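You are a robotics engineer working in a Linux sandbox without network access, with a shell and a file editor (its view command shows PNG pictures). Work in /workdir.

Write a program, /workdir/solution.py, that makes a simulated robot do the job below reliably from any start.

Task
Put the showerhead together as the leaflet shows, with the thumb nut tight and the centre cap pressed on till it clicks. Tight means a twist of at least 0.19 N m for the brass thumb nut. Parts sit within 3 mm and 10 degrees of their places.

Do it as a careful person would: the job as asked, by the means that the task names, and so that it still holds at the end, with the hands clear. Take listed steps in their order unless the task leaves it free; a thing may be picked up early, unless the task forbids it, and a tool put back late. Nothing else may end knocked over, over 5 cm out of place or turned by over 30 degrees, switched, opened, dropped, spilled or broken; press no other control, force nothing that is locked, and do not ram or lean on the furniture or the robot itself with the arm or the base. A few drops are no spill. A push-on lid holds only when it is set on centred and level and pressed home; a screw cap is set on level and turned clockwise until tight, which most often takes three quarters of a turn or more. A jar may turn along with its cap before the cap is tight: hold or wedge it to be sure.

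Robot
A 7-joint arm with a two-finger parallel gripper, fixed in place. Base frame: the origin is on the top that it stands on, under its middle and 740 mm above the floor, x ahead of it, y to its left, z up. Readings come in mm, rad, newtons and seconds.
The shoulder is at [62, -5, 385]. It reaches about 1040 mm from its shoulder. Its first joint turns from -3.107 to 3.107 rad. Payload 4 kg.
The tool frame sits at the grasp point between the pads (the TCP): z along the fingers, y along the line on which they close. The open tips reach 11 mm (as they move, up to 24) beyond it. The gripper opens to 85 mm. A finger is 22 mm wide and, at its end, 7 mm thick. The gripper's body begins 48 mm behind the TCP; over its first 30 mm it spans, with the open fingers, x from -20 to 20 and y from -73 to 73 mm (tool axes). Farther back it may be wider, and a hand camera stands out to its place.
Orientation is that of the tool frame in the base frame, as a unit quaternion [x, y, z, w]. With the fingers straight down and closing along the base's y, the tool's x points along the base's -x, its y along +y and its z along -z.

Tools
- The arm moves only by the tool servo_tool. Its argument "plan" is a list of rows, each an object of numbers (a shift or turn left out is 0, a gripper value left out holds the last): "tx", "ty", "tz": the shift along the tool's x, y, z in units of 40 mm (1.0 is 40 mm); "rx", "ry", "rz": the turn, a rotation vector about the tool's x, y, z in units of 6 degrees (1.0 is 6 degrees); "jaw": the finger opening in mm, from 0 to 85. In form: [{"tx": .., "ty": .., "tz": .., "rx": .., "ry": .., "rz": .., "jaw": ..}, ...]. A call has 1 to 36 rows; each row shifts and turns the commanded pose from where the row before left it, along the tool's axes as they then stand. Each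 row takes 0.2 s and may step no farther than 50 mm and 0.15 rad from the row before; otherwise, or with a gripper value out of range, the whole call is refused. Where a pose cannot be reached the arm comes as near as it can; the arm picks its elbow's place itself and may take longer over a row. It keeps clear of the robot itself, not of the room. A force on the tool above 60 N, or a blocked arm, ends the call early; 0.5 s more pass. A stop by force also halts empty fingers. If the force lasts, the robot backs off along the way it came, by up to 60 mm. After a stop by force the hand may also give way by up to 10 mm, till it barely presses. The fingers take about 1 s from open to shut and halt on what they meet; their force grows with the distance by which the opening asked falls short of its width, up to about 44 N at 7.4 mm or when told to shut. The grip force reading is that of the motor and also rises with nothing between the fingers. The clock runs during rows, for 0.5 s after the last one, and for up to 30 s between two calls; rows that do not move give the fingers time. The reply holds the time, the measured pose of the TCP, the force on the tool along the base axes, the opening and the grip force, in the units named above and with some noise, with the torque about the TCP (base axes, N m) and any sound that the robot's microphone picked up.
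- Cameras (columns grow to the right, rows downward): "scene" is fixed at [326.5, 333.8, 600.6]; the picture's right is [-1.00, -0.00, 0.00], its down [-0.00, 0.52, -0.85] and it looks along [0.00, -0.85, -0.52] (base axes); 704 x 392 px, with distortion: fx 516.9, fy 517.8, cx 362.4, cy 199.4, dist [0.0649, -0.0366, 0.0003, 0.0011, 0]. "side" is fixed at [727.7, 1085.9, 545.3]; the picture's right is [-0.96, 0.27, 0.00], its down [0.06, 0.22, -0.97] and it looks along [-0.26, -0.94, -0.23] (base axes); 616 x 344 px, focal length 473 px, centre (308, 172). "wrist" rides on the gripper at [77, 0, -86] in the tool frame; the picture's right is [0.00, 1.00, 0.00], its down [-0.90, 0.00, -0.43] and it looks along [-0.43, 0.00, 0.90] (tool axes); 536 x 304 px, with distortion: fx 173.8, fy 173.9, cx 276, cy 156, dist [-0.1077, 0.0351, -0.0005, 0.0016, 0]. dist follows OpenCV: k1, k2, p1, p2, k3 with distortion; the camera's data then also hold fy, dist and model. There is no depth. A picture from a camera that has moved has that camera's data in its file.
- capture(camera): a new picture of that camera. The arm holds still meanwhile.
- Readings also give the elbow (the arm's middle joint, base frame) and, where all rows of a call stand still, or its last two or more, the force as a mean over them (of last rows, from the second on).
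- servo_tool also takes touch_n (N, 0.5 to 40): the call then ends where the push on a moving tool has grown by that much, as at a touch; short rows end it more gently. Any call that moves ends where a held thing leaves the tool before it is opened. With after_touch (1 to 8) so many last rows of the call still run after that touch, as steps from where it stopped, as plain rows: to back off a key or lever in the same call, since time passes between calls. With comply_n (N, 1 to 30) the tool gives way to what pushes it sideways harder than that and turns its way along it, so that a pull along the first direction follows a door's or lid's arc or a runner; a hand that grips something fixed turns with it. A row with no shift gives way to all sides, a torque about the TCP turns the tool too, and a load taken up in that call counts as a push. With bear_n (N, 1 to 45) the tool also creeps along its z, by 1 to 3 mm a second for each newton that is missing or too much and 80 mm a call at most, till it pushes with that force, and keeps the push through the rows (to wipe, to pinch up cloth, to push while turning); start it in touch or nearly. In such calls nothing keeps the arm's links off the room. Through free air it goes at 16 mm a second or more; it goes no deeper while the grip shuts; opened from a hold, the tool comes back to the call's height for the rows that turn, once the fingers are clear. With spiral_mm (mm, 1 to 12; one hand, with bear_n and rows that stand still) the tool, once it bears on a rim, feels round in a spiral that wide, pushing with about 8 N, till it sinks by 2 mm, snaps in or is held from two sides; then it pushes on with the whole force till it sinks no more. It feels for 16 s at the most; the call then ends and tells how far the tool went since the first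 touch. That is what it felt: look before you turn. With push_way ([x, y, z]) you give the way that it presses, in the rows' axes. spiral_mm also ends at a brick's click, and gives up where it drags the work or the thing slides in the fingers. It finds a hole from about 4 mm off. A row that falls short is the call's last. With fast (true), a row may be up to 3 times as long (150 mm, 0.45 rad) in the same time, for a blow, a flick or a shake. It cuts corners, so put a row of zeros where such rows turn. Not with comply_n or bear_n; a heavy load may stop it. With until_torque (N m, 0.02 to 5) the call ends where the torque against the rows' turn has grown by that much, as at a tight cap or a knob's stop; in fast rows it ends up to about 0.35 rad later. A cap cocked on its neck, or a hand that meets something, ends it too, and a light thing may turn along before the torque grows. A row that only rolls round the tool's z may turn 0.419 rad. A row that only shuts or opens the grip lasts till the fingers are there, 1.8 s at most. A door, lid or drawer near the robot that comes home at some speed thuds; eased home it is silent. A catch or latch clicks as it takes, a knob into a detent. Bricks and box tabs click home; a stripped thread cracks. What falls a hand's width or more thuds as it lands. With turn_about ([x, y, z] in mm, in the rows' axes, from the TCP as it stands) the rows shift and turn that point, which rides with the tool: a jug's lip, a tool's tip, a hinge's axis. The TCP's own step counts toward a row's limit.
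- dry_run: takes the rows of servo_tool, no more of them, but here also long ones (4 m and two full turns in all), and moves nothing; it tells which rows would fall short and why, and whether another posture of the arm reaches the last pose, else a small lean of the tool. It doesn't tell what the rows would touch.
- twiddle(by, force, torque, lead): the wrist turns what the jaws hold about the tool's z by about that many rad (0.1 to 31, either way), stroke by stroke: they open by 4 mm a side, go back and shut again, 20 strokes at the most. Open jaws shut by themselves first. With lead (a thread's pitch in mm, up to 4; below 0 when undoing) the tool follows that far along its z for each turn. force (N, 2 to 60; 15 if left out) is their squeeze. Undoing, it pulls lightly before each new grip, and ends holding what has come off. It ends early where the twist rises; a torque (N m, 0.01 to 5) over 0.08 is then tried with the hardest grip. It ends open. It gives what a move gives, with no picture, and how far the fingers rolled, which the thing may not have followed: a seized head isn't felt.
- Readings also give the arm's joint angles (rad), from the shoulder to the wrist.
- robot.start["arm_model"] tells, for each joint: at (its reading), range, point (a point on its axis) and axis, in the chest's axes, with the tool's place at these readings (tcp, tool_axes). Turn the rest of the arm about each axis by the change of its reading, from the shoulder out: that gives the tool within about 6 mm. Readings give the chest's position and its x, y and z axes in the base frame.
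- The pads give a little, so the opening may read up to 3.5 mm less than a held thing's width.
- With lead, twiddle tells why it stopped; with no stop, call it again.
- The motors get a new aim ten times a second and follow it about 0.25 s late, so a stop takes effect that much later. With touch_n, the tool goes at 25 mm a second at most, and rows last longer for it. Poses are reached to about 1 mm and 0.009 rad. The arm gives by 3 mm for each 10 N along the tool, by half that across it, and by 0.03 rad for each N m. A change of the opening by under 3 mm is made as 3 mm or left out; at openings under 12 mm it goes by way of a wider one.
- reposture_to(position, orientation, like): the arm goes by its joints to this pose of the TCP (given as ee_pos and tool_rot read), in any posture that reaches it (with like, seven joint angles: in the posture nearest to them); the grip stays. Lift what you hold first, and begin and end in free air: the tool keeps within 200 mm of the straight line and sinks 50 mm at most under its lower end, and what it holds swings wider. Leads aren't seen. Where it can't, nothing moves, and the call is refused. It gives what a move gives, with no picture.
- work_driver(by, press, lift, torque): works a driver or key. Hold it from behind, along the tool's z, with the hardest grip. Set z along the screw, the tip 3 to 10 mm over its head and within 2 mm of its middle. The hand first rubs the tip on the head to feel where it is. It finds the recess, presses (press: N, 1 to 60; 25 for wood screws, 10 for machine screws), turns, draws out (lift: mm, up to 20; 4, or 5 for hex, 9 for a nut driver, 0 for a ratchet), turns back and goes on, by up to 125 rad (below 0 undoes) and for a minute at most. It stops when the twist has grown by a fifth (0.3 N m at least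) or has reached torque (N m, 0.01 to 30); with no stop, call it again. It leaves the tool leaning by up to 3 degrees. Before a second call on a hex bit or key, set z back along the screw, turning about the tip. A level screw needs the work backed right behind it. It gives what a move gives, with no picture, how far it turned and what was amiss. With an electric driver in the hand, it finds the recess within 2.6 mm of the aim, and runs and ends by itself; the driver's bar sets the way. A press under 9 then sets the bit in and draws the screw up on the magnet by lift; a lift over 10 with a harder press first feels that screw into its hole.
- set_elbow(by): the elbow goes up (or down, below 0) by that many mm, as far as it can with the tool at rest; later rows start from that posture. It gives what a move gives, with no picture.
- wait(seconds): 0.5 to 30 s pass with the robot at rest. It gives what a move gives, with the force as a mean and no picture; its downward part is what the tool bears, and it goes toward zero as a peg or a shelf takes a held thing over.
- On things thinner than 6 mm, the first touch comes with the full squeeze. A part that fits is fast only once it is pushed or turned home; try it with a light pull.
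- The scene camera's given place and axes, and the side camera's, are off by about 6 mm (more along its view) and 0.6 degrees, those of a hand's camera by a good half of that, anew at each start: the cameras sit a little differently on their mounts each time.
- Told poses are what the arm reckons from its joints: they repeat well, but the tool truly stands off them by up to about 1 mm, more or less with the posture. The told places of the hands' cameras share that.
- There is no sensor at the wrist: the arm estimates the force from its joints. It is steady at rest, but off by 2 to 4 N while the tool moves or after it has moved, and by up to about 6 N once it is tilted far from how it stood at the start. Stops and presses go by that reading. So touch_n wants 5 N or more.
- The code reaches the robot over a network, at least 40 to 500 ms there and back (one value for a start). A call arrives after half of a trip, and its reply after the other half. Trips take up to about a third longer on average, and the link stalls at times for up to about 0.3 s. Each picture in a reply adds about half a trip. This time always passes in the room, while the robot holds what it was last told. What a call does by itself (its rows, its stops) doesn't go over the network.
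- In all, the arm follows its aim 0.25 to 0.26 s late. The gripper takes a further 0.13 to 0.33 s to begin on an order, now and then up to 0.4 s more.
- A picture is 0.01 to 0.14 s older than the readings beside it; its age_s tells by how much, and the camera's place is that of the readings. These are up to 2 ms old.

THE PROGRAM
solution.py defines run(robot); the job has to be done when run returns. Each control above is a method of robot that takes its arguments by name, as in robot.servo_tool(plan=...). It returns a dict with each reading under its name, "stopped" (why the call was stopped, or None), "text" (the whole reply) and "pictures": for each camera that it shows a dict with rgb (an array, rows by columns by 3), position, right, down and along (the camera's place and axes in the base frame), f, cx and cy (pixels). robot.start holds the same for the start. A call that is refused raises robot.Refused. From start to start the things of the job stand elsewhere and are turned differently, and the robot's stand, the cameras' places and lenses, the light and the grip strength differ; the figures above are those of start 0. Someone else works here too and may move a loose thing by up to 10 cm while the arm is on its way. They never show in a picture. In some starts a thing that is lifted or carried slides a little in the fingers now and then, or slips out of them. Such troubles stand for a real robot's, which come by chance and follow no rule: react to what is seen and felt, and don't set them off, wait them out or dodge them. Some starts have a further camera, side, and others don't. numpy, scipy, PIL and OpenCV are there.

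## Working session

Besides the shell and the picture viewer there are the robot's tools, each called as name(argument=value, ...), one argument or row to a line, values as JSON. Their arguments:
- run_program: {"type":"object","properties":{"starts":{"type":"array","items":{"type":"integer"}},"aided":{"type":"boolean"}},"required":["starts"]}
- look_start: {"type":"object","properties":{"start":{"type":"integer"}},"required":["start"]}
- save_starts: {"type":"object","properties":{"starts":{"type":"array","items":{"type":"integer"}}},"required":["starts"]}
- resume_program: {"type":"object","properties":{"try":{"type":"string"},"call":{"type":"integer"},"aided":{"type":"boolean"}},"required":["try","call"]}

Start 0 reads:
time: 0.0
ee_pos: [476.3, -108.6, 328.3]
tool_rot: [0.0, 1.0, 0.0, 0.0]
wrist_force: [0.0, 0.0, 0.0]
wrist_torque: [0.0, 0.0, 0.0]
gripper_width: 85.3
gripper_force: 0.1
joint angles: [0.408, 0.482, 0.984, 1.696, -0.428, 1.196, -2.456]
elbow: [246.9, 72.1, 755.0]
chest position: [-0.0, 0.1, 384.8]
chest axes: [[1.0, 0.0, 0.0], [0.0, 1.0, 0.0], [0.0, 0.0, 1.0]]
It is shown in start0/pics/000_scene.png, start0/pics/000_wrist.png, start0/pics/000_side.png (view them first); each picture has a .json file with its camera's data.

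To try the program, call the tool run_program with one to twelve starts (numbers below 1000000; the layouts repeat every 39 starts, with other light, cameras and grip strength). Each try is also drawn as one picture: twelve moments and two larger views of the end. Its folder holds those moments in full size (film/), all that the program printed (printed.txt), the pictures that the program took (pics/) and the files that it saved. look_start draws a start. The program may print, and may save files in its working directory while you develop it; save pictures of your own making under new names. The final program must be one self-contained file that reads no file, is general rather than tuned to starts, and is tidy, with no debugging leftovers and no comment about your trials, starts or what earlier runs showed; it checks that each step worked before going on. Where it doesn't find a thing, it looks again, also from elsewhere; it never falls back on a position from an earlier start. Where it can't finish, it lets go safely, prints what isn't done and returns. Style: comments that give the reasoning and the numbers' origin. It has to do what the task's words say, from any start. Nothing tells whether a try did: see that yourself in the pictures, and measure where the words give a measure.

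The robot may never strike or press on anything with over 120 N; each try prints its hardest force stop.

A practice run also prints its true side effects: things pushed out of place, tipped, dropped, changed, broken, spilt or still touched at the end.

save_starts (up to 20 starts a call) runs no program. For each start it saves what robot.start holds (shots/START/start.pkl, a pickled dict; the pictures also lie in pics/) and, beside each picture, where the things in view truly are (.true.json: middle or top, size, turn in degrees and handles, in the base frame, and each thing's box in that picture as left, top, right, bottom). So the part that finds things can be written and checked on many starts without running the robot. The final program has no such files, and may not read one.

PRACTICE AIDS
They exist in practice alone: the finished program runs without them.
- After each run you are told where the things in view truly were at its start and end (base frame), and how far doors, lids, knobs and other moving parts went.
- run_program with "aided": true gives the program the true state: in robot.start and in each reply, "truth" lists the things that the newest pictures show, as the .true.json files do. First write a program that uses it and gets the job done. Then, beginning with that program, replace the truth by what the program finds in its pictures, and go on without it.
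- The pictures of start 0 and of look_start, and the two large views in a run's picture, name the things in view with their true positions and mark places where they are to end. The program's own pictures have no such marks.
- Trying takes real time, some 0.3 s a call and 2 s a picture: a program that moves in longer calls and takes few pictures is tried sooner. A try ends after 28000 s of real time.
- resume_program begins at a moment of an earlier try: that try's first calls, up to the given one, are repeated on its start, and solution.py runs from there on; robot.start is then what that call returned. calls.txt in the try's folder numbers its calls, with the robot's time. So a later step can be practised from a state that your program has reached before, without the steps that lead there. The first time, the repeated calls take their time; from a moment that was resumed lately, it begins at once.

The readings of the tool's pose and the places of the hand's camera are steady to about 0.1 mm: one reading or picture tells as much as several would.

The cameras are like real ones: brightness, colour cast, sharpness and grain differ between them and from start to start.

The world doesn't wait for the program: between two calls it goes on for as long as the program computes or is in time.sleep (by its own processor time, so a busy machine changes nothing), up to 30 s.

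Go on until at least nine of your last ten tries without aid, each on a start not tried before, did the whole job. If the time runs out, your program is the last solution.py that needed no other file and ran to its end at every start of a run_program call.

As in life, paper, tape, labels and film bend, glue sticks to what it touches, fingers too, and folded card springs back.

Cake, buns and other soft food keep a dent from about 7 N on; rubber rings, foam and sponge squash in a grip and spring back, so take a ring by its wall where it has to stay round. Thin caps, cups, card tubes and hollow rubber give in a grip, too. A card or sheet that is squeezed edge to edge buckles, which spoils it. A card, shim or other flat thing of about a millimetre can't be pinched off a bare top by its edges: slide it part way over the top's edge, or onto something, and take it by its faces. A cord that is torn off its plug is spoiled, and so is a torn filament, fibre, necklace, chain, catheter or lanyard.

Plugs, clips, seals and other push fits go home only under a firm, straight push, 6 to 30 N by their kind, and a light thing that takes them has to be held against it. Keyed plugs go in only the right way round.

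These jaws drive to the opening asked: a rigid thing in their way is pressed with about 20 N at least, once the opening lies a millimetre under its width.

```bash
cd /workdir; ls -laR . | head -50; cat start0/pics/*.json
```

```text
.:
total 16
drwxr-xr-x  4 agent agent 4096 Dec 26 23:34 .
drwxr-xr-x 22 root  root  4096 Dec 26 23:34 ..
drwxr-xr-x  2 agent agent 4096 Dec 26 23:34 pics
drwxr-xr-x  3 agent agent 4096 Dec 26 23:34 start0

./pics:
total 8
drwxr-xr-x 2 agent agent 4096 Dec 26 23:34 .
drwxr-xr-x 4 agent agent 4096 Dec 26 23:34 ..

./start0:
total 12
drwxr-xr-x 3 agent agent 4096 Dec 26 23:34 .
drwxr-xr-x 4 agent agent 4096 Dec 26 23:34 ..
drwxr-xr-x 2 agent agent 4096 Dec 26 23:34 pics

./start0/pics:
total 868
drwxr-xr-x 2 agent agent   4096 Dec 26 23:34 .
drwxr-xr-x 3 agent agent   4096 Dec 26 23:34 ..
-rw-r--r-- 1 agent agent    271 Jan  1  1970 000_scene.json
-rw-r--r-- 1 agent agent 414369 Jan  1  1970 000_scene.png
-rw-r--r-- 1 agent agent    195 Jan  1  1970 000_side.json
-rw-r--r-- 1 agent agent 244502 Jan  1  1970 000_side.png
-rw-r--r-- 1 agent agent    273 Jan  1  1970 000_wrist.json
-rw-r--r-- 1 agent agent 201628 Jan  1  1970 000_wrist.png
{"position": [326.5, 333.8, 600.6], "right": [-1.0, -0.0031, 0.0], "down": [-0.0016, 0.5213, -0.8534], "along": [0.0027, -0.8534, -0.5213], "f": 516.9, "cx": 362.4, "cy": 199.4, "fy": 517.8, "dist": [0.0649, -0.0366, 0.0003, 0.0011, 0], "model": "radial", "age_s": 0.054}{"position": [727.7, 1085.9, 545.3], "right": [-0.9634, 0.2682, 0.0], "down": [0.0619, 0.2223, -0.973], "along": [-0.2609, -0.9374, -0.2307], "f": 472.6, "cx": 308.0, "cy": 172.0, "age_s": 0.029}{"position": [399.2, -107.4, 414.0], "right": [0.0002, 1.0, -0.0011], "down": [0.9024, 0.0002, 0.4311], "along": [0.4311, -0.0011, -0.9024], "f": 173.8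, "cx": 276.0, "cy": 156.0, "fy": 173.9, "dist": [-0.1077, 0.0351, -0.0005, 0.0016, 0], "model": "radial", "age_s": 0.051}
```

View /workdir/start0/pics/000_scene.png

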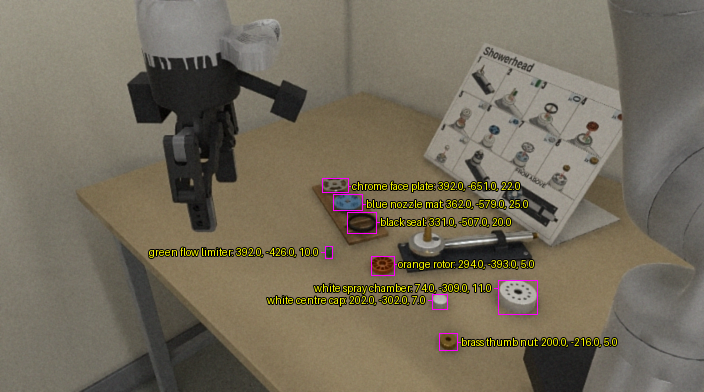

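View /workdir/start0/pics/000_wrist.png

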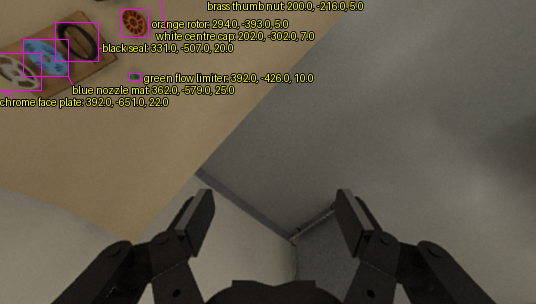

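View /workdir/start0/pics/000_side.png

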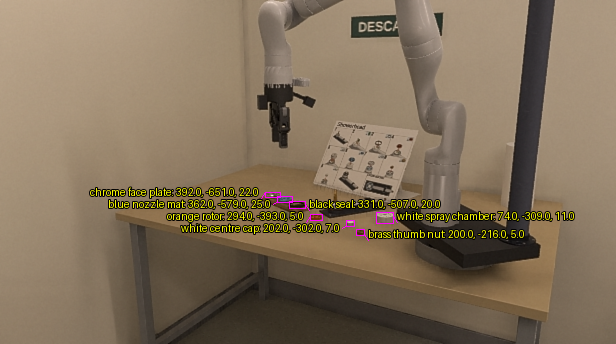

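save_starts(
  starts=[0,1,2,3,4,5,6,7,8,9,10,11,12,13,14,15,16,17,18,19],
)

```text
shots/0: start.pkl, pics/000_scene.true.json, pics/000_wrist.true.json, pics/000_side.true.json
shots/1: start.pkl, pics/000_scene.true.json, pics/000_wrist.true.json, pics/000_side.true.json
shots/2: start.pkl, pics/000_scene.true.json, pics/000_wrist.true.json, pics/000_side.true.json
shots/3: start.pkl, pics/000_scene.true.json, pics/000_wrist.true.json, pics/000_side.true.json
shots/4: start.pkl, pics/000_scene.true.json, pics/000_wrist.true.json, pics/000_side.true.json
shots/5: start.pkl, pics/000_scene.true.json, pics/000_wrist.true.json, pics/000_side.true.json
shots/6: start.pkl, pics/000_scene.true.json, pics/000_wrist.true.json, pics/000_side.true.json
shots/7: start.pkl, pics/000_scene.true.json, pics/000_wrist.true.json, pics/000_side.true.json
shots/8: start.pkl, pics/000_scene.true.json, pics/000_wrist.true.json, pics/000_side.true.json
shots/9: start.pkl, pics/000_scene.true.json, pics/000_wrist.true.json, pics/000_side.true.json
shots/10: start.pkl, pics/000_scene.true.json, pics/000_wrist.true.json, pics/000_side.true.json
shots/11: start.pkl, pics/000_scene.true.json, pics/000_wrist.true.json, pics/000_side.true.json
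shots/12: start.pkl, pics/000_scene.true.json, pics/000_wrist.true.json, pics/000_side.true.json
shots/13: start.pkl, pics/000_scene.true.json, pics/000_wrist.true.json, pics/000_side.true.json
shots/14: start.pkl, pics/000_scene.true.json, pics/000_wrist.true.json, pics/000_side.true.json
shots/15: start.pkl, pics/000_scene.true.json, pics/000_wrist.true.json, pics/000_side.true.json
shots/16: start.pkl, pics/000_scene.true.json, pics/000_wrist.true.json, pics/000_side.true.json
shots/17: start.pkl, pics/000_scene.true.json, pics/000_wrist.true.json, pics/000_side.true.json
shots/18: start.pkl, pics/000_scene.true.json, pics/000_wrist.true.json, pics/000_side.true.json
shots/19: start.pkl, pics/000_scene.true.json, pics/000_wrist.true.json, pics/000_side.true.json
```

```bash
cd /workdir; ls -R shots | head -40; cat shots/0/pics/*true.json; nproc; free -g; python3 -c "import cv2, scipy, numpy; print(cv2.__version__, scipy.__version__, numpy.__version__)"; pip list 2>/dev/null
```

```text
shots:
0
1
10
11
12
13
14
15
16
17
18
19
2
3
4
5
6
7
8
9

shots/0:
pics
start.pkl

shots/0/pics:
000_scene.json
000_scene.png
000_scene.true.json
000_side.json
000_side.png
000_side.true.json
000_wrist.json
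000_wrist.png
000_wrist.true.json

shots/1:
pics
start.pkl
{"time_s": 0.0, "things": [{"name": "green flow limiter", "centre": [392.0, -426.0, 10.0], "size": [13.0, 13.0, 19.0], "yaw": 19.0, "tilt": 0, "foot_top_z": [0.0, 19.0], "box": [325, 246, 332, 258]}, {"name": "black seal", "centre": [331.0, -507.0, 20.0], "size": [58.0, 58.0, 8.0], "yaw": 113.0, "tilt": 0, "foot_top_z": [16.0, 24.0], "box": [347, 212, 376, 233]}, {"name": "orange rotor", "centre": [294.0, -393.0, 5.0], "size": [42.0, 42.0, 10.0], "yaw": -46.0, "tilt": 0, "foot_top_z": [0.0, 10.0], "box": [371, 256, 394, 275]}, {"name": "white spray chamber", "centre": [74.0, -309.0, 11.0], "size": [58.0, 58.0, 21.0], "yaw": 171.0, "tilt": 0, "foot_top_z": [0.0, 21.0], "box": [498, 280, 537, 314]}, {"name": "blue nozzle mat", "centre": [362.0, -579.0, 25.0], "size": [57.0, 57.0, 9.0], "yaw": 133.0, "tilt": 0, "foot_top_z": [20.0, 29.0], "box": [333, 194, 362, 210]}, {"name": "chrome face plate", "centre": [392.0, -651.0, 22.0], "size": [58.0, 58.0, 4.0], "yaw": 98.0, "tilt": 0, "foot_top_z": [20.0, 24.0], "box": [322, 178, 348, 192]}, {"name": "brass thumb nut", "centre": [200.0, -216.0, 5.0], "size": [26.0, 26.0, 10.0], "yaw": -126.0, "tilt": 0, "foot_top_z": [0.0, 10.0], "box": [439, 333, 457, 350]}, {"name": "white centre cap", "centre": [202.0, -302.0, 7.0], "size": [24.0, 24.0, 13.0], "yaw": -97.0, "tilt": 0, "foot_top_z": [0.0, 13.0], "box": [432, 294, 447, 309]}]}{"time_s": 0.0, "things": [{"name": "green flow limiter", "centre": [392.0, -426.0, 10.0], "size": [13.0, 13.0, 19.0], "yaw": 19.0, "tilt": 0, "foot_top_z": [0.0, 19.0]}, {"name": "black seal", "centre": [331.0, -507.0, 20.0], "size": [58.0, 58.0, 8.0], "yaw": 113.0, "tilt": 0, "foot_top_z": [16.0, 24.0], "box": [289, 201, 305, 208]}, {"name": "orange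 rotor", "centre": [294.0, -393.0, 5.0], "size": [42.0, 42.0, 10.0], "yaw": -46.0, "tilt": 0, "foot_top_z": [0.0, 10.0], "box": [310, 214, 322, 220]}, {"name": "white spray chamber", "centre": [74.0, -309.0, 11.0], "size": [58.0, 58.0, 21.0], "yaw": 171.0, "tilt": 0, "foot_top_z": [0.0, 21.0], "box": [376, 212, 393, 223]}, {"name": "blue nozzle mat", "centre": [362.0, -579.0, 25.0], "size": [57.0, 57.0, 9.0], "yaw": 133.0, "tilt": 0, "foot_top_z": [20.0, 29.0], "box": [277, 196, 292, 202]}, {"name": "chrome face plate", "centre": [392.0, -651.0, 22.0], "size": [58.0, 58.0, 4.0], "yaw": 98.0, "tilt": 0, "foot_top_z": [20.0, 24.0], "box": [265, 192, 280, 197]}, {"name": "brass thumb nut", "centre": [200.0, -216.0, 5.0], "size": [26.0, 26.0, 10.0], "yaw": -126.0, "tilt": 0, "foot_top_z": [0.0, 10.0], "box": [356, 229, 364, 235]}, {"name": "white centre cap", "centre": [202.0, -302.0, 7.0], "size": [24.0, 24.0, 13.0], "yaw": -97.0, "tilt": 0, "foot_top_z": [0.0, 13.0], "box": [346, 220, 354, 226]}]}{"time_s": 0.0, "things": [{"name": "green flow limiter", "centre": [392.0, -426.0, 10.0], "size": [13.0, 13.0, 19.0], "yaw": 19.0, "tilt": 0, "foot_top_z": [0.0, 19.0], "box": [129, 73, 140, 80]}, {"name": "black seal", "centre": [331.0, -507.0, 20.0], "size": [58.0, 58.0, 8.0], "yaw": 113.0, "tilt": 0, "foot_top_z": [16.0, 24.0], "box": [55, 22, 98, 61]}, {"name": "orange rotor", "centre": [294.0, -393.0, 5.0], "size": [42.0, 42.0, 10.0], "yaw": -46.0, "tilt": 0, "foot_top_z": [0.0, 10.0], "box": [121, 9, 148, 37]}, {"name": "white spray chamber", "centre": [74.0, -309.0, 11.0], "size": [58.0, 58.0, 21.0], "yaw": 171.0, "tilt": 0, "foot_top_z": [0.0, 21.0]}, {"name": "blue nozzle mat", "centre": [362.0, -579.0, 25.0], "size": [57.0, 57.0, 9.0], "yaw": 133.0, "tilt": 0, "foot_top_z":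 [20.0, 29.0], "box": [23, 39, 68, 76]}, {"name": "chrome face plate", "centre": [392.0, -651.0, 22.0], "size": [58.0, 58.0, 4.0], "yaw": 98.0, "tilt": 0, "foot_top_z": [20.0, 24.0], "box": [-14, 53, 41, 90]}, {"name": "brass thumb nut", "centre": [200.0, -216.0, 5.0], "size": [26.0, 26.0, 10.0], "yaw": -126.0, "tilt": 0, "foot_top_z": [0.0, 10.0], "box": [207, -57, 223, -32]}, {"name": "white centre cap", "centre": [202.0, -302.0, 7.0], "size": [24.0, 24.0, 13.0], "yaw": -97.0, "tilt": 0, "foot_top_z": [0.0, 13.0], "box": [156, -59, 175, -32]}]}2
               total        used        free      shared  buff/cache   available
Mem:               3           0           3           0           0           3
Swap:              0           0           0
4.12.0 1.16.1 2.3.5
```

save_starts(
  starts=[20,21,22,23,24,25,26,27,28,29,30,31,32,33,34,35,36,37,38],
)

```text
shots/20: start.pkl, pics/000_scene.true.json, pics/000_wrist.true.json, pics/000_side.true.json
shots/21: start.pkl, pics/000_scene.true.json, pics/000_wrist.true.json, pics/000_side.true.json
shots/22: start.pkl, pics/000_scene.true.json, pics/000_wrist.true.json, pics/000_side.true.json
shots/23: start.pkl, pics/000_scene.true.json, pics/000_wrist.true.json, pics/000_side.true.json
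shots/24: start.pkl, pics/000_scene.true.json, pics/000_wrist.true.json, pics/000_side.true.json
shots/25: start.pkl, pics/000_scene.true.json, pics/000_wrist.true.json, pics/000_side.true.json
shots/26: start.pkl, pics/000_scene.true.json, pics/000_wrist.true.json, pics/000_side.true.json
shots/27: start.pkl, pics/000_scene.true.json, pics/000_wrist.true.json, pics/000_side.true.json
shots/28: start.pkl, pics/000_scene.true.json, pics/000_wrist.true.json, pics/000_side.true.json
shots/29: start.pkl, pics/000_scene.true.json, pics/000_wrist.true.json, pics/000_side.true.json
shots/30: start.pkl, pics/000_scene.true.json, pics/000_wrist.true.json, pics/000_side.true.json
shots/31: start.pkl, pics/000_scene.true.json, pics/000_wrist.true.json, pics/000_side.true.json
shots/32: start.pkl, pics/000_scene.true.json, pics/000_wrist.true.json, pics/000_side.true.json
shots/33: start.pkl, pics/000_scene.true.json, pics/000_wrist.true.json, pics/000_side.true.json
shots/34: start.pkl, pics/000_scene.true.json, pics/000_wrist.true.json, pics/000_side.true.json
shots/35: start.pkl, pics/000_scene.true.json, pics/000_wrist.true.json, pics/000_side.true.json
shots/36: start.pkl, pics/000_scene.true.json, pics/000_wrist.true.json, pics/000_side.true.json
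shots/37: start.pkl, pics/000_scene.true.json, pics/000_wrist.true.json, pics/000_side.true.json
shots/38: start.pkl, pics/000_scene.true.json, pics/000_wrist.true.json, pics/000_side.true.json
```

```bash
cd /workdir; mkdir -p dev; python3 -c "
import pickle, numpy as np
s=pickle.load(open('shots/0/start.pkl','rb'))
for k,v in s.items():
    if k=='pictures':
        for c,p in v.items(): print(c,{kk:(vv if kk!='rgb' else vv.shape) for kk,vv in p.items()})
    else: print(k,':',v)
import cv2
for b in range(0,20,6):
  ims=[]
  for i in range(b,b+6):
    try:
        im=cv2.imread(f'shots/{i}/pics/000_scene.png'); print(i,im.shape)
        im=cv2.resize(im,(704,392)); cv2.putText(im,str(i),(5,25),0,0.8,(0,0,255),2)
    except: im=np.zeros((392,704,3),np.uint8)
    ims.append(im)
  cv2.imwrite(f'dev/m{b}.png',np.vstack([np.hstack(ims[j:j+2]) for j in (0,2,4)]))
"
```

```text
stopped : None
text : time: 0.0
ee_pos: [476.3, -108.6, 328.3]
tool_rot: [0.0, 1.0, 0.0, 0.0]
wrist_force: [0.0, 0.0, 0.0]
wrist_torque: [0.0, 0.0, 0.0]
gripper_width: 85.3
gripper_force: 0.1
joint angles: [0.408, 0.482, 0.984, 1.696, -0.428, 1.196, -2.456]
elbow: [246.9, 72.1, 755.0]
chest position: [-0.0, 0.1, 384.8]
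chest axes: [[1.0, 0.0, 0.0], [0.0, 1.0, 0.0], [0.0, 0.0, 1.0]]
time : 0.0
ee_pos : [476.3, -108.6, 328.3]
tool_rot : [0.0, 1.0, 0.0, 0.0]
wrist_force : [0.0, 0.0, 0.0]
wrist_torque : [0.0, 0.0, 0.0]
gripper_width : 85.3
gripper_force : 0.1
joint angles : [0.408, 0.482, 0.984, 1.696, -0.428, 1.196, -2.456]
elbow : [246.9, 72.1, 755.0]
chest position : [-0.0, 0.1, 384.8]
chest axes : [[1.0, 0.0, 0.0], [0.0, 1.0, 0.0], [0.0, 0.0, 1.0]]
scene {'position': array([326.5, 333.8, 600.6]), 'right': array([-1.    , -0.0031,  0.    ]), 'down': array([-0.0016,  0.5213, -0.8534]), 'along': array([ 0.0027, -0.8534, -0.5213]), 'f': 516.9, 'cx': 362.4, 'cy': 199.4, 'fy': 517.8, 'dist': array([ 0.0649, -0.0366,  0.0003,  0.0011,  0.    ]), 'model': 'radial', 'age_s': 0.054, 'rgb': (392, 704, 3)}
wrist {'position': array([ 399.2, -107.4,  414. ]), 'right': array([ 2.0e-04,  1.0e+00, -1.1e-03]), 'down': array([9.024e-01, 2.000e-04, 4.311e-01]), 'along': array([ 0.4311, -0.0011, -0.9024]), 'f': 173.8, 'cx': 276.0, 'cy': 156.0, 'fy': 173.9, 'dist': array([-0.1077,  0.0351, -0.0005,  0.0016,  0.    ]), 'model': 'radial', 'age_s': 0.051, 'rgb': (304, 536, 3)}
side {'position': array([ 727.7, 1085.9,  545.3]), 'right': array([-0.9634,  0.2682,  0.    ]), 'down': array([ 0.0619,  0.2223, -0.973 ]), 'along': array([-0.2609, -0.9374, -0.2307]), 'f': 472.6, 'cx': 308.0, 'cy': 172.0, 'age_s': 0.029, 'rgb': (344, 616, 3)}
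arm_model : {'at': [0.40771, 0.48171, 0.98471, 1.69733, -0.42761, 1.1952, -2.45603], 'range': [[-3.05433, 3.05433], [-2.19911, 2.19911], [-3.05433, 3.05433], [0.03491, 2.53073], [-3.05433, 3.05433], [-2.04204, 2.04204], [-3.05433, 3.05433]], 'point': [[60.0, 0.0, -128.3], [62.1, -4.9, 0.0], [154.1, 27.8, 186.5], [246.5, 71.6, 370.5], [399.6, -46.1, 291.7], [476.0, -108.4, 253.0], [476.2, -108.4, 85.5]], 'axis': [[0.0, 0.0, 1.0], [-0.3965, 0.9181, 0.0], [-0.4253, -0.1836, -0.8862], [0.4586, 0.8005, -0.3859], [-0.7204, 0.5892, 0.366], [0.6331, 0.7741, -0.0001], [-0.0007, 0.0007, 1.0]], 'slides': [False, False, False, False, False, False, False], 'tcp': [476.3, -108.5, -56.5], 'tool_axes': [[-1.0, -0.0001, -0.0007], [-0.0001, 1.0, -0.0007], [0.0007, -0.0007, -1.0]]}
0 (392, 704, 3)
1 (392, 704, 3)
2 (392, 704, 3)
3 (392, 704, 3)
4 (392, 704, 3)
5 (392, 704, 3)
6 (392, 704, 3)
7 (392, 704, 3)
8 (392, 704, 3)
9 (392, 704, 3)
10 (392, 704, 3)
11 (392, 704, 3)
12 (392, 704, 3)
13 (392, 704, 3)
14 (392, 704, 3)
15 (392, 704, 3)
16 (392, 704, 3)
17 (392, 704, 3)
18 (392, 704, 3)
19 (392, 704, 3)
20 (392, 704, 3)
21 (392, 704, 3)
22 (392, 704, 3)
23 (392, 704, 3)
```

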